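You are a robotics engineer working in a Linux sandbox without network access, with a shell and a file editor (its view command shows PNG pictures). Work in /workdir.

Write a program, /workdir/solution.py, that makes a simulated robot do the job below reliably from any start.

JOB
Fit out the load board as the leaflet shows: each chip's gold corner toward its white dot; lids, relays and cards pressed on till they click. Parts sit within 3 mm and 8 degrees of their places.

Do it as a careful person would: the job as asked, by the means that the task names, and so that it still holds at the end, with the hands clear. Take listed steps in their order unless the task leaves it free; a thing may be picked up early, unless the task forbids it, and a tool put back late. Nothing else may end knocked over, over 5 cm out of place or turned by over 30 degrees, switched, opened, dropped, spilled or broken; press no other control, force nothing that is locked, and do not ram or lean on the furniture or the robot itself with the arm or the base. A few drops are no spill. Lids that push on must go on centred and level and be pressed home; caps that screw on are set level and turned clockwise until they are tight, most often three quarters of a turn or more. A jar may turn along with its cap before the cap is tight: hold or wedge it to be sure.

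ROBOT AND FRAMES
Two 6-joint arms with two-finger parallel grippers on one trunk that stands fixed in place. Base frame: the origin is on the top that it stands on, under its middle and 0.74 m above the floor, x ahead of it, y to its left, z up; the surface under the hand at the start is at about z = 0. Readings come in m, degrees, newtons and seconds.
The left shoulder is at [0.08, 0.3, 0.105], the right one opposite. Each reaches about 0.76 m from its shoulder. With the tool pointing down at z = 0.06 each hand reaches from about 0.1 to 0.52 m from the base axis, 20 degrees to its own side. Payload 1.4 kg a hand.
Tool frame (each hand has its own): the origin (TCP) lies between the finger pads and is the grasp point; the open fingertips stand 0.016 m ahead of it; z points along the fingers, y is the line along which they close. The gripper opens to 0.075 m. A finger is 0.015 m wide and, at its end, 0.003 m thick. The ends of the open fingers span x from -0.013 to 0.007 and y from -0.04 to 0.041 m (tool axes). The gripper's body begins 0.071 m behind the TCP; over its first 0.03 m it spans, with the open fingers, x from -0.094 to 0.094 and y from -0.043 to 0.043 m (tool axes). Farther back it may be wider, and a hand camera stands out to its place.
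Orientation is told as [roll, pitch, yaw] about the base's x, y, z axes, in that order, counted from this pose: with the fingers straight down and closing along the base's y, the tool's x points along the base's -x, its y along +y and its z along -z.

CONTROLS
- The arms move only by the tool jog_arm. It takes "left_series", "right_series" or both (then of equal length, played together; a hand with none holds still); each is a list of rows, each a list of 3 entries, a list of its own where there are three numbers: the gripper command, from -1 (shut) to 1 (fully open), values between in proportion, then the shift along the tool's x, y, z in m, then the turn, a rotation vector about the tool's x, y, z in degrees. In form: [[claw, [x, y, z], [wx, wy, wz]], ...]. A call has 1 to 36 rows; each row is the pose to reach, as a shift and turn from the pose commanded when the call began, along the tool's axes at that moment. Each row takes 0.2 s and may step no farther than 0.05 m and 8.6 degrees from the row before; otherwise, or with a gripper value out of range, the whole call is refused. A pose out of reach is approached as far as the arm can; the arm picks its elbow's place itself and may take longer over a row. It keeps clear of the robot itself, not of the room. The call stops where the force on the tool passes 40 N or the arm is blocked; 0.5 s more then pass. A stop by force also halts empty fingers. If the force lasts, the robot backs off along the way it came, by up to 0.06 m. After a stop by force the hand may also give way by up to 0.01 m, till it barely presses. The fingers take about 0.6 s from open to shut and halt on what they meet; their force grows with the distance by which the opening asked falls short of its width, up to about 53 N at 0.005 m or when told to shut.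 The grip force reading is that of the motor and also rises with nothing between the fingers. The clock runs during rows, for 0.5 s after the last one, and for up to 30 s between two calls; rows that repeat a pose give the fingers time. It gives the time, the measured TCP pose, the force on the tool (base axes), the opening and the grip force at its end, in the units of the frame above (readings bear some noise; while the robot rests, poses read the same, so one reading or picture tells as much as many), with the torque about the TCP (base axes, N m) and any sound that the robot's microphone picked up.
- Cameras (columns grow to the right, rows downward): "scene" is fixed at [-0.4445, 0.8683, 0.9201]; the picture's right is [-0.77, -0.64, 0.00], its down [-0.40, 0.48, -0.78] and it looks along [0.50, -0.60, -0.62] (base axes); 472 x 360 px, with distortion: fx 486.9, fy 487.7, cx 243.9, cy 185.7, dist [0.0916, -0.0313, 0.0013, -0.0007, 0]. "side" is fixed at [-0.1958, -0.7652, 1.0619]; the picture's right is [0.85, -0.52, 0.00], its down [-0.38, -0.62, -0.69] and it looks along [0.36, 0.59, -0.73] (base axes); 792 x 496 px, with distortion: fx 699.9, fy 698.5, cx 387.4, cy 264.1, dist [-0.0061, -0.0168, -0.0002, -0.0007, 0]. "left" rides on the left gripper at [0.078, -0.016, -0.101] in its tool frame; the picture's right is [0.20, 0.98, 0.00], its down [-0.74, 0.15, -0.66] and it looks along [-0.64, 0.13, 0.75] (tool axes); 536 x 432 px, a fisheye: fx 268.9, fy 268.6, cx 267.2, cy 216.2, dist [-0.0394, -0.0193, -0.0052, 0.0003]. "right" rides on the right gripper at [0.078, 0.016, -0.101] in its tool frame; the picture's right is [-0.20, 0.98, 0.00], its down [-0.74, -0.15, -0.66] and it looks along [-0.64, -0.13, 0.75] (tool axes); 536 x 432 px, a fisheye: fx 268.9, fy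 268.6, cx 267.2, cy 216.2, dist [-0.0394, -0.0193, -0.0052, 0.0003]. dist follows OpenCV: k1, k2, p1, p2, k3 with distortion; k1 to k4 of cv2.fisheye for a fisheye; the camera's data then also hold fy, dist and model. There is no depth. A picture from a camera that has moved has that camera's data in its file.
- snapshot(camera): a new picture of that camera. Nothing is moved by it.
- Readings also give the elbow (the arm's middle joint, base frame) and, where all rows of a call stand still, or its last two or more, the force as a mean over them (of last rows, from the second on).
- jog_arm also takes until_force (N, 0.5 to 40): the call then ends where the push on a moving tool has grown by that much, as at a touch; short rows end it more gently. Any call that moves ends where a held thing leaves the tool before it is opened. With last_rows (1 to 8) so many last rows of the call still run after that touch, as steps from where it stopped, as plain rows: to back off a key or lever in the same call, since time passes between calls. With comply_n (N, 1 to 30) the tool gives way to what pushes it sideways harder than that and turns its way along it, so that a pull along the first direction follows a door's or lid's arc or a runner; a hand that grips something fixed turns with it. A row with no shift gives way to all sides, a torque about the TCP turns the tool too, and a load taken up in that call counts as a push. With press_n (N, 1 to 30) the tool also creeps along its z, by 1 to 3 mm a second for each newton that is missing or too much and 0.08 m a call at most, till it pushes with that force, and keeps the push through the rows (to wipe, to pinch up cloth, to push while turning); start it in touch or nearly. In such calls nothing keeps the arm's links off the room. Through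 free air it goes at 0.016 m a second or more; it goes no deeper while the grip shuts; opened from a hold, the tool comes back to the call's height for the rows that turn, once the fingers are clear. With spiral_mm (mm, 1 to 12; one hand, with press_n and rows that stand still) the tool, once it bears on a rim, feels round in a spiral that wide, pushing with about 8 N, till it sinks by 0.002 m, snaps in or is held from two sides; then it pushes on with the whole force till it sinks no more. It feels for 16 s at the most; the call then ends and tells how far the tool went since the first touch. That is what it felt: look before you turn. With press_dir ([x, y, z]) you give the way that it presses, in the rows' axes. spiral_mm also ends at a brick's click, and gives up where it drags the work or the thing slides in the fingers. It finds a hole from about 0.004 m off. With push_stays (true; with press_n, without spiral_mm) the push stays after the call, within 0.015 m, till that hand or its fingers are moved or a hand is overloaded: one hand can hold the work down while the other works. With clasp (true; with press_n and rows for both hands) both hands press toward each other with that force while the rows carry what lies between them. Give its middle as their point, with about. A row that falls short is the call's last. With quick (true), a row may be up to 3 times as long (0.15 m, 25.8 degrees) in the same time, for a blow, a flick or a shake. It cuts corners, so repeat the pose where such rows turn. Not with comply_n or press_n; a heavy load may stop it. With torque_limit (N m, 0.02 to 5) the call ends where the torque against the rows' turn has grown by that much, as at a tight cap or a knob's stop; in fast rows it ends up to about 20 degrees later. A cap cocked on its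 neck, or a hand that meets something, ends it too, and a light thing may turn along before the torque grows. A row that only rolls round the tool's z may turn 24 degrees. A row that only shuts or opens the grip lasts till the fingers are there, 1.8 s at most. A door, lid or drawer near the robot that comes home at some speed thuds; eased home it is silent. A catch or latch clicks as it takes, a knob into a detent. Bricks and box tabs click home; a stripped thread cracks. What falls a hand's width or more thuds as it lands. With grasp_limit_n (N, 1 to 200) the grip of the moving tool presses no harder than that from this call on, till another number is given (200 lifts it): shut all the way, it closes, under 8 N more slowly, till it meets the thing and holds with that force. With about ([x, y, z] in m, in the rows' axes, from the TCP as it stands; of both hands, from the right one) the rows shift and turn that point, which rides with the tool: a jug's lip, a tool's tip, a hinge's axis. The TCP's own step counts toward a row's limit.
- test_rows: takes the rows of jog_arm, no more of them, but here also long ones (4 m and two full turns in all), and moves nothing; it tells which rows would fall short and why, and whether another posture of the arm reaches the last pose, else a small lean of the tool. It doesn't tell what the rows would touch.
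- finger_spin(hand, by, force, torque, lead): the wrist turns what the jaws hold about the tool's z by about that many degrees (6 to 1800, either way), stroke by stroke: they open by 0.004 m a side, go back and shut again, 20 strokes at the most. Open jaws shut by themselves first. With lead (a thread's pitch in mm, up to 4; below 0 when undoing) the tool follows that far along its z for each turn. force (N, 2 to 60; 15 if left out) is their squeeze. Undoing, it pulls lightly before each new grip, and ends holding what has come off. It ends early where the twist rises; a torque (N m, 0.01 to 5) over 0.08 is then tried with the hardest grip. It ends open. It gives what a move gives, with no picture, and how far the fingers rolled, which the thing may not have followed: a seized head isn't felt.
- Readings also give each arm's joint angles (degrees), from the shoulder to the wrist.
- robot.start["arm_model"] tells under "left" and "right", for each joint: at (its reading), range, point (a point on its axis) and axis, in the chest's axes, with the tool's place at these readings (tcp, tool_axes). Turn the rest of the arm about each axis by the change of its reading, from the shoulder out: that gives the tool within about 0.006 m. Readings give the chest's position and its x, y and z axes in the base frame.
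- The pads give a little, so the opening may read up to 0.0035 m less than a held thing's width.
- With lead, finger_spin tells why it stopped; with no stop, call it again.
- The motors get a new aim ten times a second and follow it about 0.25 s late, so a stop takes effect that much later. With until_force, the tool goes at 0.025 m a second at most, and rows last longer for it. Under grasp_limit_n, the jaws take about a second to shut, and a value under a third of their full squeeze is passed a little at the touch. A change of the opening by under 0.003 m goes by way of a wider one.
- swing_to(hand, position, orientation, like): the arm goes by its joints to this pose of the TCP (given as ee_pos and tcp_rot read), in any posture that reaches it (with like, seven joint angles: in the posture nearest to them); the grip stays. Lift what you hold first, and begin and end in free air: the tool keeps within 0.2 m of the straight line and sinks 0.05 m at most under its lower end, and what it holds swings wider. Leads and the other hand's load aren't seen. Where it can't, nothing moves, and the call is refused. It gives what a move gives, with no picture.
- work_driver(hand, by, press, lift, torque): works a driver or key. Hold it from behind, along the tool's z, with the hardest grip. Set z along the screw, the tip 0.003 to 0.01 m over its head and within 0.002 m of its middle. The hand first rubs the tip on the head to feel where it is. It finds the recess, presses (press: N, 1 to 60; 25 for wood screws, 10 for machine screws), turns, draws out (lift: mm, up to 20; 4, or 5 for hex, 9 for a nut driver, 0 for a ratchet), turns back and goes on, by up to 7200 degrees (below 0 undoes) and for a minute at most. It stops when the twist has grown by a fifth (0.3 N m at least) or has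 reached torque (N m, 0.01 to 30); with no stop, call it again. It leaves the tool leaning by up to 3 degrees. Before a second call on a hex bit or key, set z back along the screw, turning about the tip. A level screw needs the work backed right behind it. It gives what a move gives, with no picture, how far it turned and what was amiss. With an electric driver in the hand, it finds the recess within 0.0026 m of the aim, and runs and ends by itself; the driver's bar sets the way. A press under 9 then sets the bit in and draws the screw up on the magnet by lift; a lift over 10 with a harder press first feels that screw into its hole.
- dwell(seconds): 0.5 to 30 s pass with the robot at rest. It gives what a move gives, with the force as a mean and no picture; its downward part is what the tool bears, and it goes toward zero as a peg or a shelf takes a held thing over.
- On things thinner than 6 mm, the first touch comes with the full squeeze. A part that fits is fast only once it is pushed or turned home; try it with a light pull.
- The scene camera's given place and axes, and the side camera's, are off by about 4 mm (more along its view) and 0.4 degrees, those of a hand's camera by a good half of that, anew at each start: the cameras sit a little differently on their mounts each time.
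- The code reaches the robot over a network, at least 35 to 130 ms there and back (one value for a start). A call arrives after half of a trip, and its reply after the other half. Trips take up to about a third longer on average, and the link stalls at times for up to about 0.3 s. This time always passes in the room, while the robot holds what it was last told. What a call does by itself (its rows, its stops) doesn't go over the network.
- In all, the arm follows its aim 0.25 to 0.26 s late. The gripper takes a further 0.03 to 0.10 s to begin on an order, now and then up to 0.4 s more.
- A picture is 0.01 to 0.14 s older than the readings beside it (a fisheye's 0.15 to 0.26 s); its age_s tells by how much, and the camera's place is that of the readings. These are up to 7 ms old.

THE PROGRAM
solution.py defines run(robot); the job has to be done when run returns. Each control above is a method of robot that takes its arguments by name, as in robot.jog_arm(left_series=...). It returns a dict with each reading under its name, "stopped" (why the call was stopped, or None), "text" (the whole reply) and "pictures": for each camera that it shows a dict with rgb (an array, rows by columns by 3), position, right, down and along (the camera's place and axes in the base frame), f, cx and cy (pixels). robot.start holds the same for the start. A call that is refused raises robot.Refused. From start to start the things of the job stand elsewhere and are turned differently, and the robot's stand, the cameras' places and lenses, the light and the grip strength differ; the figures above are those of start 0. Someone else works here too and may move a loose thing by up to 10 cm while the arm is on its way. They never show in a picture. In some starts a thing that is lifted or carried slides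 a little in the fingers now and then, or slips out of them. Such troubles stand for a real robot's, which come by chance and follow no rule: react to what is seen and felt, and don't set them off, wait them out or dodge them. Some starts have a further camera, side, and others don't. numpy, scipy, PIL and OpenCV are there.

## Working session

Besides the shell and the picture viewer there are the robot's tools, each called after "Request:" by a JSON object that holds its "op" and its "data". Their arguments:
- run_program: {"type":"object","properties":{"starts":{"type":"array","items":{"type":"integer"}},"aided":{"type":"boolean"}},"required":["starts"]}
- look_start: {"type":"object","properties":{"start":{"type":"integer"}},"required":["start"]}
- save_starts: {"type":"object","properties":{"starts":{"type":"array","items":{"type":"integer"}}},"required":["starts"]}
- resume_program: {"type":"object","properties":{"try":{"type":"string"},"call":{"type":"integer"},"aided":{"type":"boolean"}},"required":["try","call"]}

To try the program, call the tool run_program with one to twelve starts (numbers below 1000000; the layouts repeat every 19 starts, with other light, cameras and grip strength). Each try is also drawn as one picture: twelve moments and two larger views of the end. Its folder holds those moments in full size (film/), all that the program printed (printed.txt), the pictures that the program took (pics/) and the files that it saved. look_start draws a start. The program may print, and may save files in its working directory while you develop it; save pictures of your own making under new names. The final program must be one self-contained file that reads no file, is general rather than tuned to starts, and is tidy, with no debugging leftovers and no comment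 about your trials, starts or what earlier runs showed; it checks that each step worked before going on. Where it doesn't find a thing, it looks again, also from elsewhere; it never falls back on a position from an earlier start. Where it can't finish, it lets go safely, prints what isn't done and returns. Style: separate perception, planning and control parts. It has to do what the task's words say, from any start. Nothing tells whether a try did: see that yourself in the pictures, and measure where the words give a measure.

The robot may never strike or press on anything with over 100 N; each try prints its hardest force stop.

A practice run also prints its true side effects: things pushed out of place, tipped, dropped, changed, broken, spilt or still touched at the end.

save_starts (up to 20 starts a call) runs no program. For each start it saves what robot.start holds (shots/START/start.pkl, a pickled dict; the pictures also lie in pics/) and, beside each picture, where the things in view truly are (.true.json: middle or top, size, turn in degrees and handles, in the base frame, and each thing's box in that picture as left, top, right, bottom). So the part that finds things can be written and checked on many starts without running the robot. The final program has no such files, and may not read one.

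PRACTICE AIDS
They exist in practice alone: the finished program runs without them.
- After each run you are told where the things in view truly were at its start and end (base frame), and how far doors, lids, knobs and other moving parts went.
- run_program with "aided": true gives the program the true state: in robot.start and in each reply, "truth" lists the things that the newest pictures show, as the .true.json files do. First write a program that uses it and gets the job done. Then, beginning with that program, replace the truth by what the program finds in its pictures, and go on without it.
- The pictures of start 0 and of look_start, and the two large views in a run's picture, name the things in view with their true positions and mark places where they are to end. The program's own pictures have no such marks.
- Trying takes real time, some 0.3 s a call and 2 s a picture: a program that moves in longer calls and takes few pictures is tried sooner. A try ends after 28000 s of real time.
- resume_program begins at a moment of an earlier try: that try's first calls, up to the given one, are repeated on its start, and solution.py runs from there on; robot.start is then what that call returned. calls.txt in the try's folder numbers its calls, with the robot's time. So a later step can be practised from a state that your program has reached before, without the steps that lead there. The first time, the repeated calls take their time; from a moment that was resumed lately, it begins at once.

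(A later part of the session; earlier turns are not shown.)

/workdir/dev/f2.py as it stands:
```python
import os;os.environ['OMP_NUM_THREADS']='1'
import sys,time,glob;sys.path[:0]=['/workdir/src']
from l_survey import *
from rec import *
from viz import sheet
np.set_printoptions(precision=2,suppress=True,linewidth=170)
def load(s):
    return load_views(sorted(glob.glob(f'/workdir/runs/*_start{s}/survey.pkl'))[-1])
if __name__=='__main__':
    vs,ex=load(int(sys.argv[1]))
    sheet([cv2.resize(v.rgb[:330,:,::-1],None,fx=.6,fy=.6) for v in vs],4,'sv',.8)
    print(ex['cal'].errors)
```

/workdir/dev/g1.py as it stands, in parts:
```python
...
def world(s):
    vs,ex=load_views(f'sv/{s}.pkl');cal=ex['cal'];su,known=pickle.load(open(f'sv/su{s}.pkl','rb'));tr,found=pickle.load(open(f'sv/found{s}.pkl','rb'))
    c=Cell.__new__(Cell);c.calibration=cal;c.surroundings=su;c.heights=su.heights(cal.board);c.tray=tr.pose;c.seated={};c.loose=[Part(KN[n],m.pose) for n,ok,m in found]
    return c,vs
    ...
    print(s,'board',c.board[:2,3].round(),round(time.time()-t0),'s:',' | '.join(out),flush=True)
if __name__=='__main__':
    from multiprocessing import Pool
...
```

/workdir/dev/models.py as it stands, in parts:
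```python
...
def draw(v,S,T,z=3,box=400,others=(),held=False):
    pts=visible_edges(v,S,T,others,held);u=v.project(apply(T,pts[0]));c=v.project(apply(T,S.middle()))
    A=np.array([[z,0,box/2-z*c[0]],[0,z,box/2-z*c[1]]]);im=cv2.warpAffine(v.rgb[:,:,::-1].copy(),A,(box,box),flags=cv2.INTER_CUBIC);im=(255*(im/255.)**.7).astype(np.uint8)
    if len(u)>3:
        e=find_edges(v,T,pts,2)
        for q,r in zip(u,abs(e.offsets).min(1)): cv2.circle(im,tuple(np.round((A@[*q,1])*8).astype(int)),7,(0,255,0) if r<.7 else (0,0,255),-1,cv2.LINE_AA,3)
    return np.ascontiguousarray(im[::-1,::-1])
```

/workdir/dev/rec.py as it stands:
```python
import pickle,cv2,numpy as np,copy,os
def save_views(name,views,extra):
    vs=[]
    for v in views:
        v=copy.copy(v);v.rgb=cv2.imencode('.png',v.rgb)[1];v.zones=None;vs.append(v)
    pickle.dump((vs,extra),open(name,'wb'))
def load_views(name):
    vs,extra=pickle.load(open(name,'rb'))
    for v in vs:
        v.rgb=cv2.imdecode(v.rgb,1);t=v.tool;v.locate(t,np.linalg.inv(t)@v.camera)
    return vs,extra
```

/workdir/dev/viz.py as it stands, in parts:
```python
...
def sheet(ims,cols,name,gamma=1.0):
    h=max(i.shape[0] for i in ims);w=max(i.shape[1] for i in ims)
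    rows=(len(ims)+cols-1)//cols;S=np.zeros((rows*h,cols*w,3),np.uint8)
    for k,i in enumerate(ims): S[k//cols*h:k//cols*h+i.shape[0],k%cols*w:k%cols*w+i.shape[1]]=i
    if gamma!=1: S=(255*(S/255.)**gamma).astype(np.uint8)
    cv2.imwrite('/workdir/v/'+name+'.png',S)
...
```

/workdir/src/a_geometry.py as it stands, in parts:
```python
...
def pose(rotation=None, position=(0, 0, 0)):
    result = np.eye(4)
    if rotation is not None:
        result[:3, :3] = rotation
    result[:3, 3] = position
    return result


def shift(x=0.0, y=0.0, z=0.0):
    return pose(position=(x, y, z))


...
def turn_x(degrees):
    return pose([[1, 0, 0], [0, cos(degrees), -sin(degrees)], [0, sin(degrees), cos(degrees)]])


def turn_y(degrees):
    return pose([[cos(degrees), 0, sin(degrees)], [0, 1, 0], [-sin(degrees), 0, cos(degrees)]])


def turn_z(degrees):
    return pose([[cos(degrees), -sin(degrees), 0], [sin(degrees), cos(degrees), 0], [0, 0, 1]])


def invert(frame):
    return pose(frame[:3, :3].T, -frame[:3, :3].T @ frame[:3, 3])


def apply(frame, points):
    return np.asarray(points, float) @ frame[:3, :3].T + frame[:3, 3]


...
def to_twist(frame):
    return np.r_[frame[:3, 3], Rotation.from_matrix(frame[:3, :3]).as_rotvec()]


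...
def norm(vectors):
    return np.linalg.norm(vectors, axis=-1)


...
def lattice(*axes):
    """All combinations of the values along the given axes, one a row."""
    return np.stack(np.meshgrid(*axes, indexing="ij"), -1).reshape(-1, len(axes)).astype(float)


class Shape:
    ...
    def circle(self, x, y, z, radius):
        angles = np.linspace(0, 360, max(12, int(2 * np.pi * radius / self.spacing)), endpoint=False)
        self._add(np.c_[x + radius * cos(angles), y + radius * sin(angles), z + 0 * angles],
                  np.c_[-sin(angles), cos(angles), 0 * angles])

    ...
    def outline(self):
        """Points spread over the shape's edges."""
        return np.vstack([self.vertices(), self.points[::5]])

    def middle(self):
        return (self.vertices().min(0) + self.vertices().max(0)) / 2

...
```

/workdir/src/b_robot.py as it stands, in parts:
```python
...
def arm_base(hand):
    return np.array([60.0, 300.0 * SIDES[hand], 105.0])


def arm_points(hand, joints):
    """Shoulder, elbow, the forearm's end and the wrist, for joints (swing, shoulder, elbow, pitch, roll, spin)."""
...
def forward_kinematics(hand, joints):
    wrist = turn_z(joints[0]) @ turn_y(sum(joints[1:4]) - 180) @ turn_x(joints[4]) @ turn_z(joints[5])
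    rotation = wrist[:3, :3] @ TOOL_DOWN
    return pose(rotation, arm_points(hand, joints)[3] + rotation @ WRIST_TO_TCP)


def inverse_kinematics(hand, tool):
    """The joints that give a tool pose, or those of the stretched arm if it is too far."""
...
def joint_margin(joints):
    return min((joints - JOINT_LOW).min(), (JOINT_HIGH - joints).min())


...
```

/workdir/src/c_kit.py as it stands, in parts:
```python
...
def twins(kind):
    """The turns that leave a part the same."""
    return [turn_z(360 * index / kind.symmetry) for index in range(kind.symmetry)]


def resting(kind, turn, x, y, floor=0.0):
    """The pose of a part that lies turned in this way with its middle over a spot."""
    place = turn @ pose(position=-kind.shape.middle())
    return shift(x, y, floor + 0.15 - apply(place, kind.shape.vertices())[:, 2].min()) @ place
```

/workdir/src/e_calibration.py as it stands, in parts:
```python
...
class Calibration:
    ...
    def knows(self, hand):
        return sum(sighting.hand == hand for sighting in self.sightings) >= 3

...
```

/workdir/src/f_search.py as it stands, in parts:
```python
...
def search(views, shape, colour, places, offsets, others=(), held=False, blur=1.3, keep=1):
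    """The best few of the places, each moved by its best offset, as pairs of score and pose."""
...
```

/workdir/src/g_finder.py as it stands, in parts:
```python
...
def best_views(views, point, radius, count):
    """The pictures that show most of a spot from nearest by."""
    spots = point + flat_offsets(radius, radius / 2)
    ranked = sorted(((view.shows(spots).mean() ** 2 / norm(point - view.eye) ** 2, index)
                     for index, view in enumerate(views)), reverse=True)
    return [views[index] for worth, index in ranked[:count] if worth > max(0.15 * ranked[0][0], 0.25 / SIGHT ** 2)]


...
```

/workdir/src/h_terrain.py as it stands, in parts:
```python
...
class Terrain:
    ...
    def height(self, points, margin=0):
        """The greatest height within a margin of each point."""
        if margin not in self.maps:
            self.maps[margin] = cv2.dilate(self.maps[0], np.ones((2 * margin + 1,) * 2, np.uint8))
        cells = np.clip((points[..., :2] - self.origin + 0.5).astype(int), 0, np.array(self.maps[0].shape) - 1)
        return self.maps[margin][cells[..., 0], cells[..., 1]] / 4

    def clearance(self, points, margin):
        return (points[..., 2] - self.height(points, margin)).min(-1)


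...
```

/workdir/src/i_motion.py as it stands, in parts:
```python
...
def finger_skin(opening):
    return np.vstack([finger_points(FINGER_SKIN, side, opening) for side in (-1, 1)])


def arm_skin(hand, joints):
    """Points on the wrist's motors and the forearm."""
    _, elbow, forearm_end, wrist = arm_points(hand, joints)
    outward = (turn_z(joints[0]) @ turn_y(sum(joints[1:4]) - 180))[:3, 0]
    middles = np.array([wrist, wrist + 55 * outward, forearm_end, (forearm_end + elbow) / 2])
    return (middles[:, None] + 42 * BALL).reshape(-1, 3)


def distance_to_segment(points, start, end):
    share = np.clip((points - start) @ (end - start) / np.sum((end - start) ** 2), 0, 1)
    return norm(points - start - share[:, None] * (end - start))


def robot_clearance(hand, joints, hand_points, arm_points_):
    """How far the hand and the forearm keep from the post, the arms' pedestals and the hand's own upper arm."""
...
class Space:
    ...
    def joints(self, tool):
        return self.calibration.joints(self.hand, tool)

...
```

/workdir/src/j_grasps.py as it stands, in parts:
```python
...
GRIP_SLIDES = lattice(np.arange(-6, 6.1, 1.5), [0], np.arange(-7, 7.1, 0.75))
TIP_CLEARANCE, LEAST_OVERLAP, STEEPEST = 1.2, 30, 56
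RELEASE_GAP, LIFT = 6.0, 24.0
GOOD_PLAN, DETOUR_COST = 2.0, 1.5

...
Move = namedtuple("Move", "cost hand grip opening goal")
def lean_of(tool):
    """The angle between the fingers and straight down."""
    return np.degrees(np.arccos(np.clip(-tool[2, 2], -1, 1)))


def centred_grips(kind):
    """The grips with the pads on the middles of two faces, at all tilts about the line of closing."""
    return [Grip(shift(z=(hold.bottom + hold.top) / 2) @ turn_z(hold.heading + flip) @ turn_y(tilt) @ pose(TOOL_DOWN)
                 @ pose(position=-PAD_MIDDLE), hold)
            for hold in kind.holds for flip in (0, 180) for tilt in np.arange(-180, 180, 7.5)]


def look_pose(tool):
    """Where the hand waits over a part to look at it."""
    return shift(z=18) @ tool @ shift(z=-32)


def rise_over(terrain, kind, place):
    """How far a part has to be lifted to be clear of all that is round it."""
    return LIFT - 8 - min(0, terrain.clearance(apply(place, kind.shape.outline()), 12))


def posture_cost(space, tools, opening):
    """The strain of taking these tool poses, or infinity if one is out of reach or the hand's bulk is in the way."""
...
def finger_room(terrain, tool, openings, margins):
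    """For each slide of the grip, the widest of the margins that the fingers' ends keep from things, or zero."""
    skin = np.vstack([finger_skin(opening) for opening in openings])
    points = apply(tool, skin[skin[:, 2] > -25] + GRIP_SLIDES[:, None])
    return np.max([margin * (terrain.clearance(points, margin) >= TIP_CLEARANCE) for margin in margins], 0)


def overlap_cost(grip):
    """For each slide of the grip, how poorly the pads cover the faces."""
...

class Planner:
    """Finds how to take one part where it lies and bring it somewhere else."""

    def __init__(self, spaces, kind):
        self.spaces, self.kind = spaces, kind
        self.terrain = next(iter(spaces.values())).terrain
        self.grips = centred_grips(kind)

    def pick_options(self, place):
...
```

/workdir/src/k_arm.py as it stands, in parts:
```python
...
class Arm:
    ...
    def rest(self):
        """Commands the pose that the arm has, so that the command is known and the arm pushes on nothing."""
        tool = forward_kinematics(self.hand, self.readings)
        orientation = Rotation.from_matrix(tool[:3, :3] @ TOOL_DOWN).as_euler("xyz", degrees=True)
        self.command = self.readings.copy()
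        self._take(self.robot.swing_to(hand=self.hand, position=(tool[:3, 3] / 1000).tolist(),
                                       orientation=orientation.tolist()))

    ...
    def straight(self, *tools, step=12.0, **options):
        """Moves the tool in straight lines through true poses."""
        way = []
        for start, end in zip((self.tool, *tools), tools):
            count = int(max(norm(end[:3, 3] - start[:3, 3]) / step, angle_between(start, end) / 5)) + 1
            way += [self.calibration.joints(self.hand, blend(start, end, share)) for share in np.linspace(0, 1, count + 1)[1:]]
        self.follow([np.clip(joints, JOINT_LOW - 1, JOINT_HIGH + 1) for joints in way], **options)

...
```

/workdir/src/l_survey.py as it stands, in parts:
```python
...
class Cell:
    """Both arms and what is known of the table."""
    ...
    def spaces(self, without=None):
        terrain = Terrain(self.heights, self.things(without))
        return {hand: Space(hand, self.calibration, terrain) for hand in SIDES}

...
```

```bash
cd /workdir/dev; timeout 560 python g1.py 0 1 2 3 2>&1 | tail -20
```

```text
0 board [283.  74.] 166 s: blo l0.6(0/0,g16) | blo l0.6(0/0,g16) | nes l0.5(0/0,g16) | nes l0.5(0/0,g16) | chi r1.4(0/0,g16) l1.9(0/0,g16)[108s] | chi r1.3(0/0,g16) | lid NONE@526,392 | lid l0.9(0/0,g16) | sin l0.5(0/0,g16) | sin r0.7(7/7,g16) | rel l0.5(7/7,g16) | rel r0.8(14/14,g16) | rel r0.5(7/7,g16) | rel NONE@559,-148 | car NONE@143,-292 | car r1.0(6/7,g16) r5.1(37/45,g16)[46s]
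1 board [292. -24.] 195 s: blo l0.6(0/0,g16) | blo l0.7(7/7,g16) | nes l0.5(0/0,g16) | nes l0.6(7/7,g16) | chi r1.6(7/7,g16) | chi r1.4(0/0,g16) r1.9(0/0,g16)[98s] | lid l1.5(14/14,g16) | lid l0.8(7/7,g16) | sin r0.5(0/0,g16)[3s] | sin r0.7(0/0,g16) | rel r0.5(7/7,g16) | rel r0.4(0/0,g16) | rel r0.4(0/0,g16) | rel r0.8(15/14,g16) | car r1.2(7/7,g16) l5.3(37/45,g16)[27s] | car r1.0(6/7,g16) r4.7(37/45,g16)[53s]
3 board [282. 178.] 82 s: blo l0.7(0/0,g16) | blo l0.6(0/0,g16) | nes l0.6(0/0,g16) | nes l0.6(0/0,g16) | chi l1.5(7/7,g16) | chi l1.9(15/14,g16) | lid l1.4(7/7,g16) | lid l0.6(0/0,g16) | sin l0.7(7/7,g16) | sin l1.1(7/7,g16) | rel l2.2(30/29,g16) | rel l0.4(0/0,g16) | rel l0.4(0/0,g16) | rel r1.0(14/14,g16) | car r0.9(7/7,g16) l5.0(44/37,g16)[35s] | car r0.8(1/0,g16) r5.7(37/45,g16)[33s]
2 board [ 290. -128.] 174 s: blo l1.3(15/14,g16) | blo r0.7(0/0,g16) | nes r0.7(7/7,g16) | nes r1.9(14/14,g16) | chi r1.4(0/0,g16) r1.9(0/0,g16)[121s] | chi r1.6(7/7,g16) | lid l1.5(14/14,g16) | lid r1.4(14/14,g16) | sin r0.5(0/0,g16) | sin NONE@142,-280 | rel r0.4(0/0,g16) | rel r0.4(0/0,g16) | rel r0.4(0/0,g16) | rel r0.4(0/0,g16) | car NONE@544,-484 | car r1.2(7/7,g16) r4.7(37/45,g16)[41s]
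```

```bash
cd /workdir; python - <<'E'
s=open('src/j_grasps.py').read()
i=s.index('class Planner:')
s=s[:i]+'''class Stance:
    """A pose at which a part is taken or set down, and how hard it is to get there with each grip."""

    def __init__(self, planner, place, taking):
        self.planner, self.pose, self.taking = planner, place, taking
        self.rise = rise_over(planner.terrain, planner.kind, place)
        leans = np.array([lean_of(place @ grip.frame) for grip in planner.grips])
        self.lean_costs = np.where(leans < STEEPEST, (leans / (45 if taking else 28)) ** 2, np.inf)
        self.strains = {}

    def strain(self, hand, number):
        if (hand, number) not in self.strains:
            grip = self.planner.grips[number]
            tool = shift(z=2) @ self.pose @ grip.frame
            tools = [tool, shift(z=self.rise + 2) @ tool] + [look_pose(tool)] * self.taking
            self.strains[hand, number] = posture_cost(self.planner.spaces[hand], tools, grip.hold.width + 12)
        return self.strains[hand, number]


class Planner:
    """Finds how to take one part where it lies and bring it somewhere else."""

    def __init__(self, spaces, kind):
        self.spaces, self.kind = spaces, kind
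        self.terrain = next(iter(spaces.values())).terrain
        self.grips = centred_grips(kind)

    def fitted(self, hand, grip, start, goal):
        """Slides a grip to where it holds best while the fingers have room at both ends of the move."""
        width, best = grip.hold.width, Move(np.inf, hand, grip, 0, goal)
        room = finger_room(self.terrain, goal @ grip.frame, (width, width + RELEASE_GAP), (1, 2, 3))
        costs = grip.hold.cost + overlap_cost(grip) + np.array([np.inf, 0.5, 0.2, 0])[room]
        for gap, gap_cost in ((16, 0), (10, 0.3), (6, 0.8)):
            if costs.min() + gap_cost < best.cost:
                room = finger_room(self.terrain, start @ grip.frame, (width + 2, width + gap), (1, 2, 3))
                total = costs + gap_cost + np.array([np.inf, 1.2, 0.4, 0])[room]
                if total.min() < best.cost:
                    slid = grip._replace(frame=grip.frame @ pose(position=GRIP_SLIDES[total.argmin()]))
                    best = Move(total.min(), hand, slid, width + gap, goal)
        return best

    def best_move(self, start, goals, limit=np.inf):
        """The cheapest move under the limit from one stance to any of the others, or None."""
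        best = None
        for bound, number, index in sorted((cost, number, index) for index, goal in enumerate(goals)
                                           for number, cost in enumerate(start.lean_costs + goal.lean_costs)):
            if bound + LEAST_GRIP_COST >= limit:
                break
            goal = goals[index]
            strain, hand = min((goal.strain(hand, number) + start.strain(hand, number)
                                if goal.strain(hand, number) < limit else np.inf, hand) for hand in self.spaces)
            if bound + strain + LEAST_GRIP_COST < limit:
                move = self.fitted(hand, self.grips[number], start.pose, goal.pose)
                if bound + strain + move.cost < limit:
                    limit = bound + strain + move.cost
                    best = move._replace(cost=limit)
        return best

    def stages(self, spot):
        """The poses in which the part may be set down on the way."""
        for lie, heading in itertools.product(self.kind.lies[:3], range(0, 360, 45)):
            if heading < 360 / self.kind.symmetry or abs(lie[2, 2]) < 0.99:
                yield resting(self.kind, turn_z(heading) @ lie, *spot[:2])

    def plan(self, place, seat, spots):
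        """The next move of a part, into its seat or to a free spot on the way there, and whether it is the last."""
        start = Stance(self, place, True)
        seats = [Stance(self, seat @ twin, False) for twin in twins(self.kind)[:2]]
        best, final = self.best_move(start, seats), True
        limit, patience = best.cost - DETOUR_COST if best else np.inf, 4
        for spot in spots:
            if limit < GOOD_PLAN or not patience:
                break
            for stage in self.stages(spot):
                onward = self.best_move(Stance(self, stage, True), seats, limit - LEAST_GRIP_COST / 2)
                there = onward and self.best_move(start, [Stance(self, stage, False)], 2 * (limit - onward.cost))
                if there:
                    best, final, limit = there, False, onward.cost + there.cost / 2
            patience -= best is not None
        return best, final
'''
s=s.replace("GOOD_PLAN, DETOUR_COST = 2.0, 1.5","LEAST_GRIP_COST, GOOD_PLAN, DETOUR_COST = 0.35, 1.5, 1.5")
open('src/j_grasps.py','w').write(s)
E
cd dev; timeout 560 python g1.py 2>&1 | sed 's/,g16//g'
```

```text
1 board [292. -24.] 30 s: blo l0.6(0/0) | blo l0.7(7/7) | nes l0.5(0/0) | nes l0.6(7/7) | chi r1.6(7/7) | chi r1.4(0/0) r1.9(0/0)[17s] | lid l1.5(14/14) | lid l0.8(7/7) | sin r0.5(0/0) | sin r0.7(0/0) | rel r0.5(7/7) | rel r0.4(0/0) | rel r0.4(0/0) | rel r0.8(15/14) | car r1.2(7/7) l5.7(37/45)[3s] | car r3.9(21/22) r5.1(37/45)[3s]
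0 board [283.  74.] 89 s: blo l0.6(0/0) | blo l0.6(0/0) | nes l0.5(0/0) | nes l0.5(0/0) | chi r1.4(0/0) l1.9(0/0)[18s] | chi r1.3(0/0) | lid NONE@526,392[27s] | lid l0.9(0/0) | sin l0.5(0/0) | sin r0.7(7/7) | rel l0.5(7/7) | rel r0.8(14/14) | rel r0.5(7/7) | rel NONE@559,-148[16s] | car NONE@143,-292[15s] | car l0.7(0/0) r7.2(29/52,g6)[4s]
2 board [ 290. -128.] 64 s: blo l1.3(15/14) | blo r0.7(0/0) | nes r0.7(7/7) | nes r1.9(14/14) | chi r1.4(0/0) r1.9(0/0)[19s] | chi r1.6(7/7) | lid l1.5(6/7) | lid r1.4(14/14) | sin r0.5(0/0) | sin NONE@142,-280[24s] | rel r0.4(0/0) | rel r0.4(0/0) | rel r0.4(0/0) | rel r0.4(0/0) | car NONE@544,-484[10s] | car r1.1(7/7) r5.1(37/45)[3s]
3 board [282. 178.] 15 s: blo l0.7(0/0) | blo l0.6(0/0) | nes l0.6(0/0) | nes l0.6(0/0) | chi l1.5(7/7) | chi l1.9(15/14) | lid l1.4(7/7) | lid l0.6(0/0) | sin l0.7(7/7) | sin l1.0(7/7) | rel l2.2(30/29) | rel l0.4(0/0) | rel l0.4(0/0) | rel r1.0(14/14) | car r0.9(7/7) l5.0(44/37)[4s] | car r0.8(1/0) r6.0(29/52)[4s]
4 board [281. 378.] 26 s: blo l0.6(0/0) | blo l1.3(15/14) | nes l2.9(22/22) l0.5(0/0) | nes l2.2(14/14) | chi l2.6(0/0) | chi l1.5(7/7) | lid l0.6(0/0) | lid l4.1(37/37) l0.7(0/0)[6s] | sin l0.5(0/0) | sin l1.0(15/14) | rel l0.4(0/0) | rel NONE@122,97[6s] | rel l0.3(0/0) l6.0(37/52)[3s] | rel l0.4(0/0) | car NONE@423,-9 | car l5.3(35/45)
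5 board [296. 278.] 20 s: blo l0.9(7/7) | blo l0.8(0/0) | nes l0.5(0/0) | nes l0.5(0/0) | chi l1.6(8/7) | chi l1.5(6/7) | lid l2.6(22/22) | lid l0.6(0/0) | sin l1.5(22/22) | sin l1.1(15/14) | rel l2.0(30/29) | rel NONE@147,292[9s] | rel l0.4(0/0) | rel l0.4(0/0) | car NONE@179,16 | car l2.1(23/22) r9.0(29/52)[3s]
6 board [276. 177.] 18 s: blo l0.6(0/0) | blo l0.6(0/0) | nes l4.6(37/37) l0.5(0/0)[5s] | nes l0.5(0/0) | chi l1.9(15/14) | chi l1.5(6/7) | lid l0.7(0/0) | lid l0.7(0/0) | sin l0.5(0/0) | sin l0.5(0/0) | rel r2.8(37/37) l0.4(0/0) | rel l0.4(0/0) | rel r1.3(22/22) | rel l0.4(0/0) | car l0.9(7/7) l4.7(37/45) | car NONE@412,-93[3s]
8 board [ 281. -121.] 22 s: blo l0.7(7/7) | blo l1.6(15/14) | nes l0.6(7/7) | nes r0.5(0/0) | chi r1.4(0/0) r1.9(0/0)[11s] | chi r1.6(7/7) | lid r0.6(0/0) | lid l1.8(14/14) | sin l0.7(7/7) | sin r0.5(0/0) | rel r0.4(0/0) | rel r0.8(15/14) | rel r0.4(0/0) | rel r0.7(0/0) | car r0.9(7/7) l5.1(37/45)[4s] | car r0.8(7/7) r4.7(37/45)
7 board [277.  76.] 37 s: blo l0.8(0/0) | blo l0.8(0/0) | nes NONE@160,332[10s] | nes l0.5(0/0) | chi r1.4(0/0) l1.9(0/0)[13s] | chi r1.3(1/0) | lid l0.6(0/0) | lid l0.8(7/7) | sin r1.0(14/14) | sin r0.5(1/0) | rel l0.7(7/7) | rel l0.5(7/7) | rel l0.4(0/0) | rel r0.4(0/0) | car l1.5(13/14) l4.7(37/45)[3s] | car r1.8(6/7,g6) r6.1(29/52)[5s]
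10 board [295. 172.] 10 s: blo l0.6(0/0) | blo l0.6(0/0) | nes l0.5(0/0) | nes l0.5(0/0) | chi l2.2(14/14) | chi l1.5(7/7) | lid l2.2(22/22) | lid l0.7(0/0) | sin l1.7(22/22) | sin l0.5(0/0) | rel l0.4(0/0) | rel r2.3(30/29) | rel l0.4(0/0) | rel r2.0(30/29) | car l0.9(7/7) l5.0(37/45) | car l4.6(37/37) r6.2(29/52)[3s]
9 board [292. 174.] 16 s: blo l2.3(22/22) | blo l0.6(0/0) | nes l0.7(7/7) | nes l0.5(0/0) | chi l1.6(7/7) | chi l2.4(15/14) | lid l1.0(7/7) | lid l0.7(0/0) | sin l0.5(0/0) | sin l0.7(7/7) | rel l0.5(8/7) | rel l1.3(22/22) | rel NONE@403,-190[5s] | rel l0.4(0/0) | car l4.8(36/45) | car NONE@517,-79[4s]
12 board [249. 225.] 16 s: blo l0.8(0/0) | blo l0.7(0/0) | nes l0.5(0/0) | nes l0.5(0/0) | chi l1.4(7/7) | chi l1.4(0/0) | lid l0.9(0/0) | lid l0.8(0/0) | sin l1.0(15/14) | sin l0.8(7/7) | rel r2.0(30/29) l0.4(0/0) | rel l0.4(0/0) | rel l0.4(0/0) | rel l1.3(22/22) | car l3.2(1/0,g10) l5.8(44/37)[5s] | car r0.7(0/0) r5.9(29/52)[3s]
11 board [301. -26.] 44 s: blo l0.6(0/0) | blo l0.9(7/7) | nes l0.5(0/0) | nes l0.8(7/7) | chi r1.4(0/0) l2.0(0/0)[25s] | chi r1.5(7/7) | lid l0.6(0/0) | lid l1.8(22/22) | sin r0.7(7/7) | sin l1.0(15/14) | rel r3.8(37/37)[5s] | rel r0.5(7/7) | rel r0.4(0/0) | rel r0.4(0/0) | car r0.7(0/0) l5.4(37/45)[3s] | car r1.0(6/7) r4.7(37/45)[3s]
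14 board [283. 378.] 13 s: blo l0.6(0/0) | blo l0.6(0/0) | nes l0.5(0/0) | nes l2.4(30/29) l0.5(0/0) | chi l1.9(0/0) | chi l1.3(0/0) | lid l0.6(0/0) | lid l2.7(29/29) | sin l0.5(0/0) | sin l0.7(7/7) | rel l0.4(0/0) | rel l0.4(0/0) | rel l0.4(0/0) | rel l0.4(0/0) | car NONE@198,209 | car l2.3(12/14) l5.3(44/37)
13 board [287. -74.] 47 s: blo l0.7(0/0) | blo r1.5(0/0) | nes l0.6(0/0) | nes l2.8(0/0) | chi r1.4(0/0) r1.9(0/0)[24s] | chi r1.6(7/7) | lid l1.1(0/0) | lid r0.6(0/0) | sin r0.5(0/0) | sin r0.5(0/0) | rel r1.8(22/22) | rel r2.9(30/29) r0.5(7/7)[7s] | rel r0.4(0/0) | rel l4.2(45/45) r0.4(0/0)[5s] | car r0.8(1/0) l5.1(37/45)[4s] | car r5.0(35/45)
15 board [305. 171.] 13 s: blo l2.0(22/22) | blo l1.5(14/14) | nes l0.9(7/7) | nes l0.7(7/7) | chi l1.9(15/14) | chi l2.8(22/22) | lid l0.7(0/0) | lid l0.6(0/0) | sin l0.5(0/0) | sin l0.7(0/0) | rel l0.8(14/14) | rel l2.0(30/29) | rel r2.5(30/29) | rel l0.5(0/0) | car NONE@32,-164[6s] | car r5.2(28/52)
16 board [284. 379.] 13 s: blo l1.8(23/22) | blo l0.6(0/0) | nes l6.2(45/45) l0.5(0/0) | nes l0.6(8/7) | chi l2.7(0/0) | chi l1.5(6/7) | lid l0.8(6/7) | lid l0.6(0/0) | sin l0.5(0/0) | sin l1.0(14/14) | rel l0.4(0/0) | rel l0.5(7/7) | rel l0.4(0/0) | rel l0.4(0/0) | car l0.7(8/7) | car l2.2(1/0) l5.5(44/37)
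17 board [293. 374.] 28 s: blo l1.1(0/0) | blo l0.6(0/0) | nes l0.5(0/0) | nes l0.6(7/7) | chi l2.6(0/0) | chi l1.5(6/7) | lid l0.6(0/0) | lid l1.9(7/7) | sin l1.3(7/7) | sin l0.5(0/0) | rel l0.4(0/0) | rel NONE@259,-228[11s] | rel l1.5(7/7) | rel l0.5(7/7) l5.2(45/45) l0.4(0/0)[4s] | car NONE@196,15 | car l5.6(36/45)
18 board [282. -32.] 45 s: blo r0.8(7/7) | blo l0.7(7/7) | nes l0.5(0/0) | nes NONE@165,269[9s] | chi r1.6(7/7) | chi r1.4(0/0) r1.9(0/0)[15s] | lid l0.8(0/0) | lid l3.0(22/22)[5s] | sin r0.6(0/0) | sin r0.5(0/0) | rel r0.4(0/0) | rel r0.4(0/0) | rel r0.5(7/7) | rel r0.4(0/0) | car r1.0(6/7) l5.2(37/45)[5s] | car r1.5(8/15) r4.7(37/45)[5s]
```

```bash
cd /workdir/dev; cat > g2.py <<'E'
from g1 import *
def why(space,tool,opening):
    j=space.joints(tool);m=min(joint_margin(j),j[2]-JOINT_LOW[2]-5)
    if m<=1.5: return 'J%d'%np.argmin(np.minimum(j-JOINT_LOW-[0,0,5,0,0,0],JOINT_HIGH-j))
    f=finger_skin(opening);hp=apply(tool,np.vstack([HAND_SKIN,f[f[:,2]<-25]]));l=arm_skin(space.hand,j)
    a,b,c=space.terrain.clearance(hp,5)-3,space.terrain.clearance(l,12)-3,robot_clearance(space.hand,j,hp,l)
    return 'ok' if min(a,b,c)>=0 else ('H%d'%a if a<0 else '')+('L%d'%b if b<0 else '')+('R%d'%c if c<0 else '')
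def diag(s,x,y):
    c,vs=world(s);p=min(c.loose,key=lambda p:norm(p.middle[:2]-(x,y)));sp=c.spaces(p);P=Planner(sp,p.kind);S=Stance(P,p.pose,True)
    print('==',s,p.kind.name,p.middle,'zaxis',p.pose[:3,2],'x',p.pose[:3,0],'rise',S.rise)
    for h in sp:
        if norm(p.middle-arm_base(h))>650 or not c.calibration.knows(h): continue
        rows={}
        for n,g in enumerate(P.grips):
            if S.lean_costs[n]<np.inf and g.hold.heading in(0,90):
                t=shift(z=2)@p.pose@g.frame;w=[why(sp[h],u,g.hold.width+12) for u in(t,shift(z=S.rise)@t,look_pose(t))]
                bad=[i for i in range(3) if w[i]!='ok'];r=w[bad[0]]+"'"*bad[0] if bad else 'ok%.1f'%P.fitted(h,g,p.pose,shift(z=200)@p.pose).cost
                rows.setdefault(n//48,[]).append('%d:%s'%(lean_of(t),r))
        for k,r in rows.items(): print(h[0],k,' '.join(r))
    T=P.terrain;X=p.middle+lattice(np.arange(150,-151,-1),np.arange(150,-151,-1),[0]).reshape(301,301,3)
    im=cv2.applyColorMap(np.clip(np.sqrt(T.height(X)/200)*255,0,255).astype(np.uint8),cv2.COLORMAP_JET)
    for q in apply(p.pose,p.kind.shape.outline())-p.middle: cv2.circle(im,(int(150-q[1]),int(150-q[0])),1,(255,255,255))
    cv2.putText(im,str(s),(5,20),0,.6,(255,255,255));v=best_views(vs,p.middle,30,1)[0]
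    from models import draw
    return [im,draw(v,p.kind.shape,p.pose,1.5,301)]
if __name__=='__main__':
    sheet(sum([diag(*map(int,a.split(','))) for a in sys.argv[1:]],[]),4,'sv')
E
python g2.py 0,143,-292 2,142,-280 5,147,292 7,160,332 18,165,269 0,526,392
```

```text
== 0 red card [ 143.35 -292.91    2.08] zaxis [0.79 0.6  0.15] x [-0.6  0.8 -0. ] rise 18.155480719604828
l 0 51:H-42 44:J2 36:J2 29:J2 21:J2 14:J2 6:J2 0:J2 8:J2 15:J2 23:J2 30:J3 38:J3 45:J3 53:J3
l 1 53:J3 45:J3 38:J3 30:J3 23:J3 15:J2 8:J2 0:J2 6:J2 14:J2 21:J2 29:J2 36:H-10 44:H-23 51:J5
r 0 51:J5 44:J5 36:J5 29:J5 21:J5 14:J5 6:J5 0:J5 8:J5 15:R-48 23:R-47 30:R-49 38:R-49 45:H-22L-12R-49 53:H-44L-34R-50
r 1 53:J5 45:H-62R-49 38:H-42R-39 30:R-35 23:R-39 15:R-40 8:R-40 0:R-39 6:R-41 14:R-32 21:R-24 29:R-14 36:H-10R-4 44:H-23 51:H-37L-20
== 2 heat sink [ 142.6  -280.07   15.8 ] zaxis [ 0. -0.  1.] x [ 1.  0. -0.] rise 16.0
l 0 52:J2 44:J2 37:J2 29:J2 22:J2 14:J2 7:J2 0:J2 7:J2 15:J2 22:J2 30:J3 37:J3 45:J3 52:J3
l 1 52:J3 45:J3 37:J3 30:J3 22:J2 15:J2 7:J2 0:J2 7:J2 14:J2 22:J2 29:J2 37:J2 44:J2 52:J2
l 6 52:J5 45:J5 37:J5 30:J5 22:J5 15:J5 7:J5 0:J5 7:J5 14:J5 22:J5 29:J5 37:J5 44:J5 52:J5
l 7 52:R-10 44:R-15 37:R-16 29:R-17 22:J2 14:J2 7:J2 0:J2 7:J3 15:J3 22:J3 30:J3 37:J3 45:J3 52:J3
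r 0 52:J5 44:J5 37:J3 29:R-47 22:R-44 14:R-48 7:R-43 0:R-48 7:R-48 15:R-36 22:R-26 30:R-16 37:H-4R-7 45:H-19R0 52:H-33L0
r 1 52:J5 45:J5 37:J5 30:J5 22:J5 15:J5 7:J5 0:J5 7:J5 14:J3 22:J0 29:J0 37:J0 44:J0 52:J0
r 6 52:J5 45:J5 37:J5 30:J5 22:R-21 15:R-22 7:R-20 0:R-18 7:R-15 14:R-10 22:R-2 29:R-1 37:H-6 44:H-19R-2 52:H-30R-3
r 7 52:J5 44:J5 37:J5 29:J5 22:J5 14:R-20 7:R-23 0:R-22 7:R-19 15:R-16 22:R-17 30:R-15 37:R-13 45:R-11 52:H-8L-1R-8
== 5 white relay [147.06 292.34  15.87] zaxis [ 0.01 -0.    1.  ] x [ 0.93  0.36 -0.01] rise 16.0
l 0 52:J5 44:J3 37:R-46 29:R-36 22:R-36 14:R-44 7:R-45 0:R-46 7:R-44 15:R-38 22:R-31 30:H-10R-21 37:H-25R-13 45:H-40R-5 52:H-55L-8
l 1 52:J5 45:J5 37:J5 30:J5 22:J5 15:J5 7:J5 0:J5 7:J5 14:R-48 22:R-50 29:R-49 37:R-47 44:R-49 52:H-9R-49
l 2 52:J5 45:J5 37:J5 30:J5 22:J5 15:J5 7:R-20 0:R-21 7:R-18 14:R-16 22:R-16 29:R-15 37:R-16 44:R-14 52:H-9R-11
l 3 52:J5 44:J5 37:J5 29:R-18 22:R-17 14:R-19 7:R-17 0:R-11 7:R-5 15:R-6 22:R-5 30:H-1R-1 37:H-9R-4 45:H-17R-7 52:H-25L-6R-8
r 0 52:J2 44:J2 37:J2 29:J2 22:J2 14:J2 7:J2 0:J2 7:J2 15:J2 22:J3 30:J3 37:J3 45:J3 52:J3
r 1 52:J3 45:J3 37:J3 30:J3 22:J3 15:J3 7:J2 0:J2 7:J2 14:J2 22:J2 29:J2 37:J2 44:R-49 52:H-9R-49
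r 2 52:H-13 45:R-4 37:R-12 30:J2 22:J2 15:J2 7:J2 0:J2 7:J2 14:J3 22:J3 29:J3 37:J3 44:J3 52:J3
r 3 52:J3 44:J3 37:J5 29:J5 22:J5 14:J5 7:J5 0:J5 7:J5 15:J5 22:J5 30:J5 37:J5 45:J5 52:J5
== 7 chip nest [160.25 332.61   6.24] zaxis [0.01 0.   1.  ] x [ 0.99  0.16 -0.01] rise 16.226035428528565
l 0 51:J3 44:J1 36:J1 29:R-48 21:R-50 14:R-49 6:R-46 0:R-45 8:R-34 15:R-21 23:R-9 30:R0' 38:H-11 45:H-24 53:H-38L-19
l 1 53:J5 45:J5 38:J5 30:J5 23:J5 15:J5 8:J5 0:J5 6:J5 14:J5 21:R-43 29:J0 36:J0 44:J0 51:J0
r 0 51:J2 44:J2 36:J2 29:J2 21:J2 14:J2 6:J2 0:J2 8:J2 15:J2 23:J2 30:J2 38:J2 45:J3 53:J3
r 1 53:J3 45:J3 38:J3 30:J2 23:J2 15:J2 8:J2 0:J2 6:J2 14:J2 21:J2 29:J2 36:J2 44:J2 51:J2
== 18 chip nest [165.28 269.7    7.41] zaxis [0.01 0.   1.  ] x [ 0.92  0.39 -0.01] rise 16.0
l 0 52:H-13R-33 44:R-27 37:R-24 29:R-22 22:R-16 14:R-17 7:R-16 0:R-17 7:R-17 15:R-14 22:R-8 30:R-3 37:R0' 45:H-9 52:H-23L-15
l 1 52:J5 45:J5 37:J5 30:J5 22:J5 15:J5 7:J5 0:J5 7:R-43 14:R-43 22:R-41 29:R-43 37:R-42 44:H-7R-43 52:H-21R-42
r 0 52:H-13R-33 44:R-35 37:J2 29:J2 22:J2 14:J2 7:J2 0:J2 7:J2 15:J2 22:J2 30:J3 37:J3 45:J3 52:J3
r 1 52:J3 45:J3 37:J3 30:J3 22:J3 15:J2 7:J2 0:J2 7:J2 14:J2 22:J2 29:R-43 37:R-44 44:J5 52:J5
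== 0 socket lid [526.08 392.85   5.6 ] zaxis [-0. -0.  1.] x [0.98 0.18 0.  ] rise 16.0
l 0 52:H-33 45:H-20 37:H-25 30:H-29 22:H-32 15:H-35 7:H-35 0:J2 7:J2 14:J3 22:J3 29:J3 37:J3 44:J3 52:J3
l 1 52:J5 44:J5 37:J5 29:J5 22:J5 14:J5 7:J5 0:J5 7:J5 15:J5 22:J5 30:J5 37:J5 45:J5 52:J5
l 2 52:J3 45:H-196L-156 37:H-179L-139 30:H-161L-106 22:H-144L-20 15:H-119 7:H-103 0:H-81 7:H-68 14:H-49 22:J3'' 29:J3'' 37:J3' 44:J3 52:J3
l 3 52:J3 44:J3' 37:J3'' 29:J3'' 22:J3'' 14:H-105 7:H-126 0:H-144L-99 7:H-156L-121 15:H-169L-142 22:H-184L-166 30:H-202L-194 37:H-215L-216 45:H-231L-249 52:J3
```

View /workdir/v/sv.png

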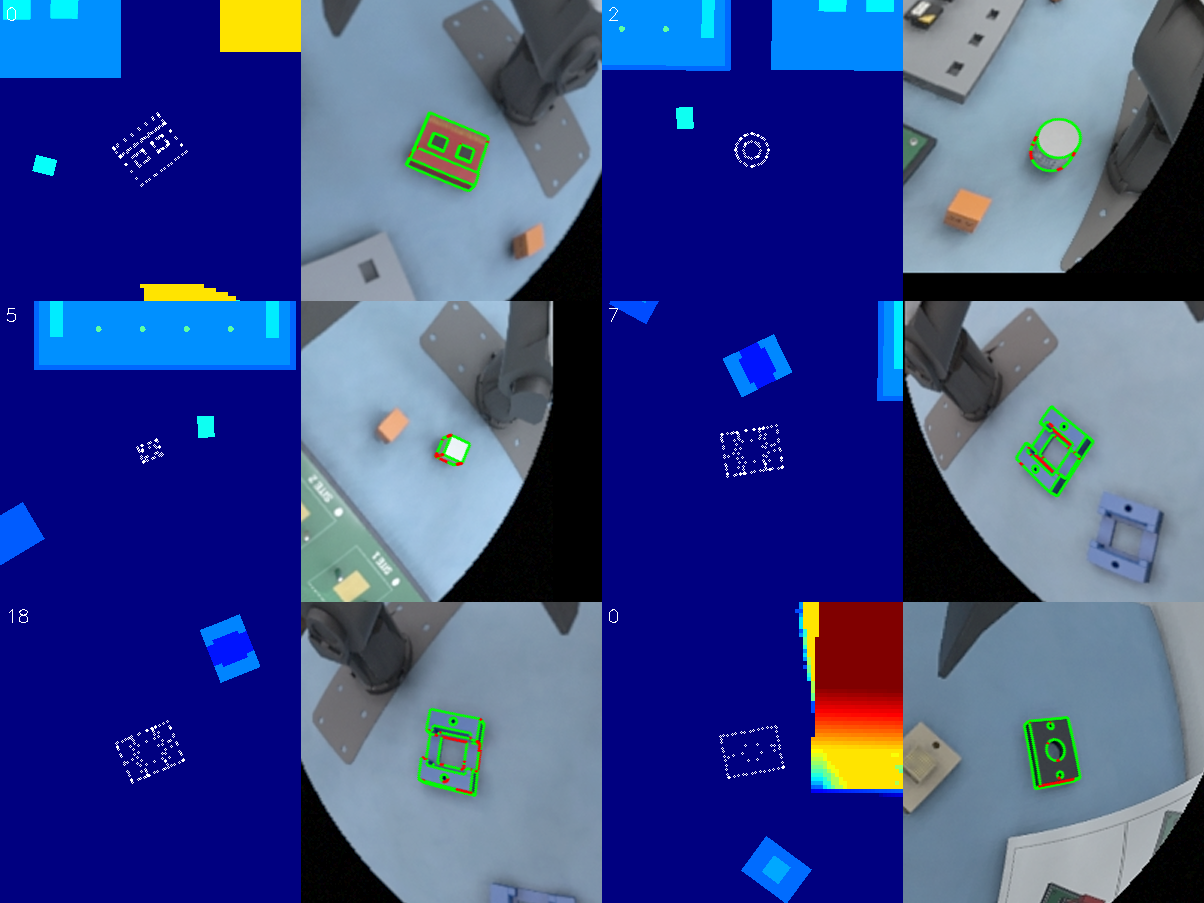

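```bash
cd /workdir; cat > solution.py <<'E'
import os;os.environ['OMP_NUM_THREADS']=os.environ['OPENBLAS_NUM_THREADS']='1'
import sys,time,pickle;sys.path[:0]=['/workdir/src','/workdir/dev']
from l_survey import *
np.set_printoptions(precision=2,suppress=True,linewidth=170)
def run(robot):
    cell=Cell(robot);a=cell.arms['right'];h='right'
    a.rest();a.straight(pose(TOOL_DOWN,(290,-300,110)))
    rng=np.random.default_rng(1);out=[];t0=time.time()
    while len(out)<420 and time.time()-t0<400:
        tilt,spin,roll=rng.uniform(-10,45),rng.uniform(-115,115),rng.uniform(-22,22)*(rng.random()<.5);z=rng.uniform(15,70)
        R=(turn_y(tilt)@turn_x(roll)@turn_z(spin))[:3,:3]@TOOL_DOWN
        tools=[pose(R,(60+r,-300,z)) for r in np.linspace(175,39,35)]
        if joint_margin(inverse_kinematics(h,tools[0]))<2: continue
        back=invert(forward_kinematics(h,a.command));tw=[to_twist(back@t) for t in tools]
        r=robot.test_rows(right_series=[[1,(t[:3]/1000).tolist(),np.degrees(t[3:]).tolist()] for t in tw])
        out.append((tools,r['text']))
        if len(out)<4: print(r['text'][:600])
    pickle.dump(out,open('probe.pkl','wb'));print(len(out),time.time()-t0)
E
```

```text
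(no output)
```

Request:
{"op": "run_program", "data": {"starts": [2], "aided": true}}

```text
start 2: the program ran to its end; ended at 46 s after 422 calls; force stops 0; side effects: none; picture: runs/012_start2/film.png
truly, at the start (base frame, m): contact block middle [0.376, 0.215, 0.009], turned 88.0 degrees; chip nest middle [0.286, 0.107, 0.007], turned -81.0 degrees; set-up chip middle [0.297, -0.358, 0.025], turned -90.0 degrees; heat sink middle [0.408, -0.216, 0.014], turned 46.0 degrees; contact block middle [0.112, 0.086, 0.009], turned -172.0 degrees; chip nest middle [0.09, 0.16, 0.007], turned -1.0 degrees; set-up chip middle [0.297, -0.406, 0.025], turned 0.0 degrees; heat sink middle [0.144, -0.279, 0.014], turned 103.0 degrees; socket lid middle [0.363, 0.111, 0.005], turned 107.0 degrees; socket lid middle [0.455, 0.195, 0.005], turned 34.0 degrees; orange relay middle [0.195, -0.469, 0.015], turned 56.0 degrees; white relay middle [0.427, -0.112, 0.015], turned -79.0 degrees; orange relay middle [0.085, -0.091, 0.015], turned 113.0 degrees; orange relay middle [0.175, -0.211, 0.015], turned 3.0 degrees; red plug-in card middle [0.547, -0.48, 0.004], turned 72.0 degrees; yellow plug-in card middle [0.422, -0.016, 0.004], turned 85.0 degrees
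truly, at the end (base frame, m): contact block middle [0.376, 0.215, 0.009], turned 88.0 degrees; chip nest middle [0.286, 0.107, 0.007], turned -81.0 degrees; set-up chip middle [0.297, -0.358, 0.025], turned -90.0 degrees; heat sink middle [0.408, -0.216, 0.014], turned 46.0 degrees; contact block middle [0.112, 0.086, 0.009], turned -172.0 degrees; chip nest middle [0.09, 0.16, 0.007], turned -1.0 degrees; set-up chip middle [0.297, -0.406, 0.025], turned 0.0 degrees; heat sink middle [0.144, -0.279, 0.014], turned 103.0 degrees; socket lid middle [0.363, 0.111, 0.005], turned 107.0 degrees; socket lid middle [0.455, 0.195, 0.005], turned 34.0 degrees; orange relay middle [0.195, -0.469, 0.015], turned 56.0 degrees; white relay middle [0.427, -0.112, 0.015], turned -79.0 degrees; orange relay middle [0.085, -0.091, 0.015], turned 113.0 degrees; orange relay middle [0.175, -0.211, 0.015], turned 3.0 degrees; red plug-in card middle [0.547, -0.48, 0.004], turned 72.0 degrees; yellow plug-in card middle [0.422, -0.016, 0.004], turned 85.0 degrees
right hand would fall short: row 18, 19, 20, 21, 22, 23, 24, 25, 26, 27, 28, 29, 30, 31, 32, 33, 34, 35 (row 18: the arm would meet the robot's body; short by 0.006 m and 0.0 degrees; no clear posture reaches the last pose from here)
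right hand would fall short: row 18, 19, 20, 21, 22, 23, 24, 25, 26, 27, 28, 29, 30, 31, 32, 33, 34, 35 (row 18: the arm would meet the robot's body; short by 0.006 m and 0.0 degrees; no clear posture reaches the last pose from here)
right hand would fall short: row 21, 22, 23, 24, 25, 26, 27, 28, 29, 30, 31, 32, 33, 34, 35 (row 21: the arm would meet the robot's body; short by 0.005 m and 0.0 degrees; no clear posture reaches the last pose from here)
420 165.13944745063782
```

```bash
cd /workdir/dev; cat > g3.py <<'E'
from f2 import *
import re,pickle
out=pickle.load(open('/workdir/runs/012_start2/probe.pkl','rb'))
print(Counter(re.sub(r'[\d.]+','#',re.search(r'\(row \d+: ([^;]*)',t).group(1)) if '(row' in t else t for _,t in out))
D=[]
for tools,t in out:
    m=re.search(r'\(row (\d+): the arm would meet[^;]*; short by ([\d.]+)',t)
    if m:
        T=shift(x=1000*float(m.group(2)))@tools[int(m.group(1))-1];j=inverse_kinematics('right',T)
        f=finger_skin(75);hp=apply(T,np.vstack([HAND_SKIN,f[f[:,2]<-25]]));b=arm_base('right')
        g1=distance_to_segment(hp,*arm_points('right',j)[:2]);g2=distance_to_segment(hp,b*(1,1,0),np.r_[b[:2],130])
        loc=np.vstack([HAND_SKIN,f[f[:,2]<-25]])
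        D.append(np.r_[T[0,3]-60,T[2,3],sum(j[1:4])-180,j[4],j[5],j[1],g1.min()-38,g2.min()-52,loc[g2.argmin()],hp[g2.argmin(),2]])
D=np.array(D);pickle.dump(D,open('probe.pkl','wb'));print(len(D))
np.set_printoptions(precision=0,suppress=True,linewidth=170)
for d in D[np.argsort(D[:,4])][::7]: print(' '.join('%5d'%x for x in d))
E
python g3.py
```

```text
Counter({"the arm would meet the robot's body": 420})
420
  146    29    -2   -21  -111   -33    10    14   -56   -63   -70   102
  119    30    17    -4   -96   -15    10    15   -49   -60   -50   101
  110    31    20    -5   -94   -13     7    13   -38   -60   -50   103
  143    22    -4     1   -88   -33    12    14   -43   -63   -70    86
  132    18    -1   -17   -85   -30    12    15    -6   -63   -70    86
  105    41    23    -3   -79   -10    10    15   -14   -52   -30    89
  132    49     0     0   -75   -29    12    16    -6   -63   -70   119
  131    51     0     0   -72   -29    13    16    -6   -63   -70   121
  140    30    -6     3   -68   -34    12    15     6   -63   -70    91
   97    29    27    -8   -66    -2    10    13     6   -52   -30    81
  116    33     7   -13   -62   -20     9    15     6   -63   -70   114
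  109    60    14    -3   -56   -15    10    14     6   -60   -50   123
  103    34    16    -5   -51   -11     9    14     6   -56   -40    88
   84    65    19   -16   -50   -15    10    10     6   -52   -30   115
   94    17     6   -20   -48   -23    -9   -11    60   -34   -84    96
  124    27    -3     0   -44   -28     9    14     6   -63   -70    94
  101    68    36     4   -41     4    17    24     6   -52   -30   114
   95    34    10    -2   -37   -18     4    -1    78   -34   -84   131
   93    56    11    -2   -33   -19     4    -1    78   -34   -84   154
   51    30    43   -11   -29    11   -17    -4    96   -34   -84   156
   85    59     6    -1   -24   -25   -16   -21    78   -34   -84   152
   93    55    -4     0   -22   -36   -22   -36    78   -34   -84   132
   69    62    20    -2   -19   -13   -26    -6    78   -34   -84   171
   52    21    42    -3   -19    13   -29    -9    96   -34   -84   152
   97    38    -2     0   -17   -32   -31   -43    78   -34   -84   117
   85    44     6     0   -15   -24   -32   -39    96   -34   -84   139
   62    20    39    -3   -12    11   -27    -9    96   -34   -84   149
   81    58    19    11    -9   -14   -31   -17    78   -34   -84   159
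  112    18    16     0    -6    -2   -14    -8    96   -17   -84   126
  139    32     6     0    -4    -9    -2     0    96   -17   -84   126
  116    52    13     0    -1    -8    -7    -1    96     0   -84   156
  137    29    13     0     3    -1     6    11    96    17   -84   133
  177    35    -5   -14     7   -14     6     8    96    34  -118   134
  109    60    19     8    10    -5    -8     7    96    17   -84   170
  173    15    -3     0    11   -10     9    12    96    34  -118   126
  136    39    10     0    14    -6    -2     0    96    34   -84   141
  117    37    18     1    17    -2    -8     0    96    34   -84   149
  150    46     1     1    19   -13     0     0    96    34   -84   134
  164    48    -7     0    21   -20     2     3    96    34   -84   118
  170    25    -9    -1    24   -19     6     5    96    34  -118   125
  136    30     5     0    27   -12     3     1    96    34   -84   123
   97    67    15    -2    30   -14    10    13    78    34   -84   171
  103    38    10     1    33   -16     3    -2    78    34   -84   136
   81    34    42     0    36    13    18    19     6    52   -30    81
   90    38    32    -1    42     2    10    11     6    52   -30    84
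   98    40    17     6    47   -11    11    15     6    52   -30    85
   81    31    39     6    50     9    13    14     6    52   -30    85
  122    30     6     0    55   -19    11    17     6    63   -70   107
  101    57    16    14    57   -14    10    14     6    60   -50   125
  105    68    22     5    61    -9    12    16     6    52   -30   116
  112    20    14     3    64   -12    11    15     6    60   -50    84
  110    66    13     3    69   -19     9    10     6    60   -50   129
  103    54    22     5    73   -11     9    14     6    52   -30   102
  109    63    17     5    77   -17    10    14    -4    60   -50   129
  105    60    22     5    82   -12    10    16   -14    52   -30   109
  138    21    -6     3    84   -36    11    13   -31    63   -70    86
  106    53    21    10    87   -13    10    16   -11    56   -40   112
  113    40    19     5    93   -15     9    15   -38    60   -50   111
  131    43     4     7    95   -27    12    16   -43    63   -70   122
  108    20    28     6   103    -5    10    14   -50    52   -30    80
```

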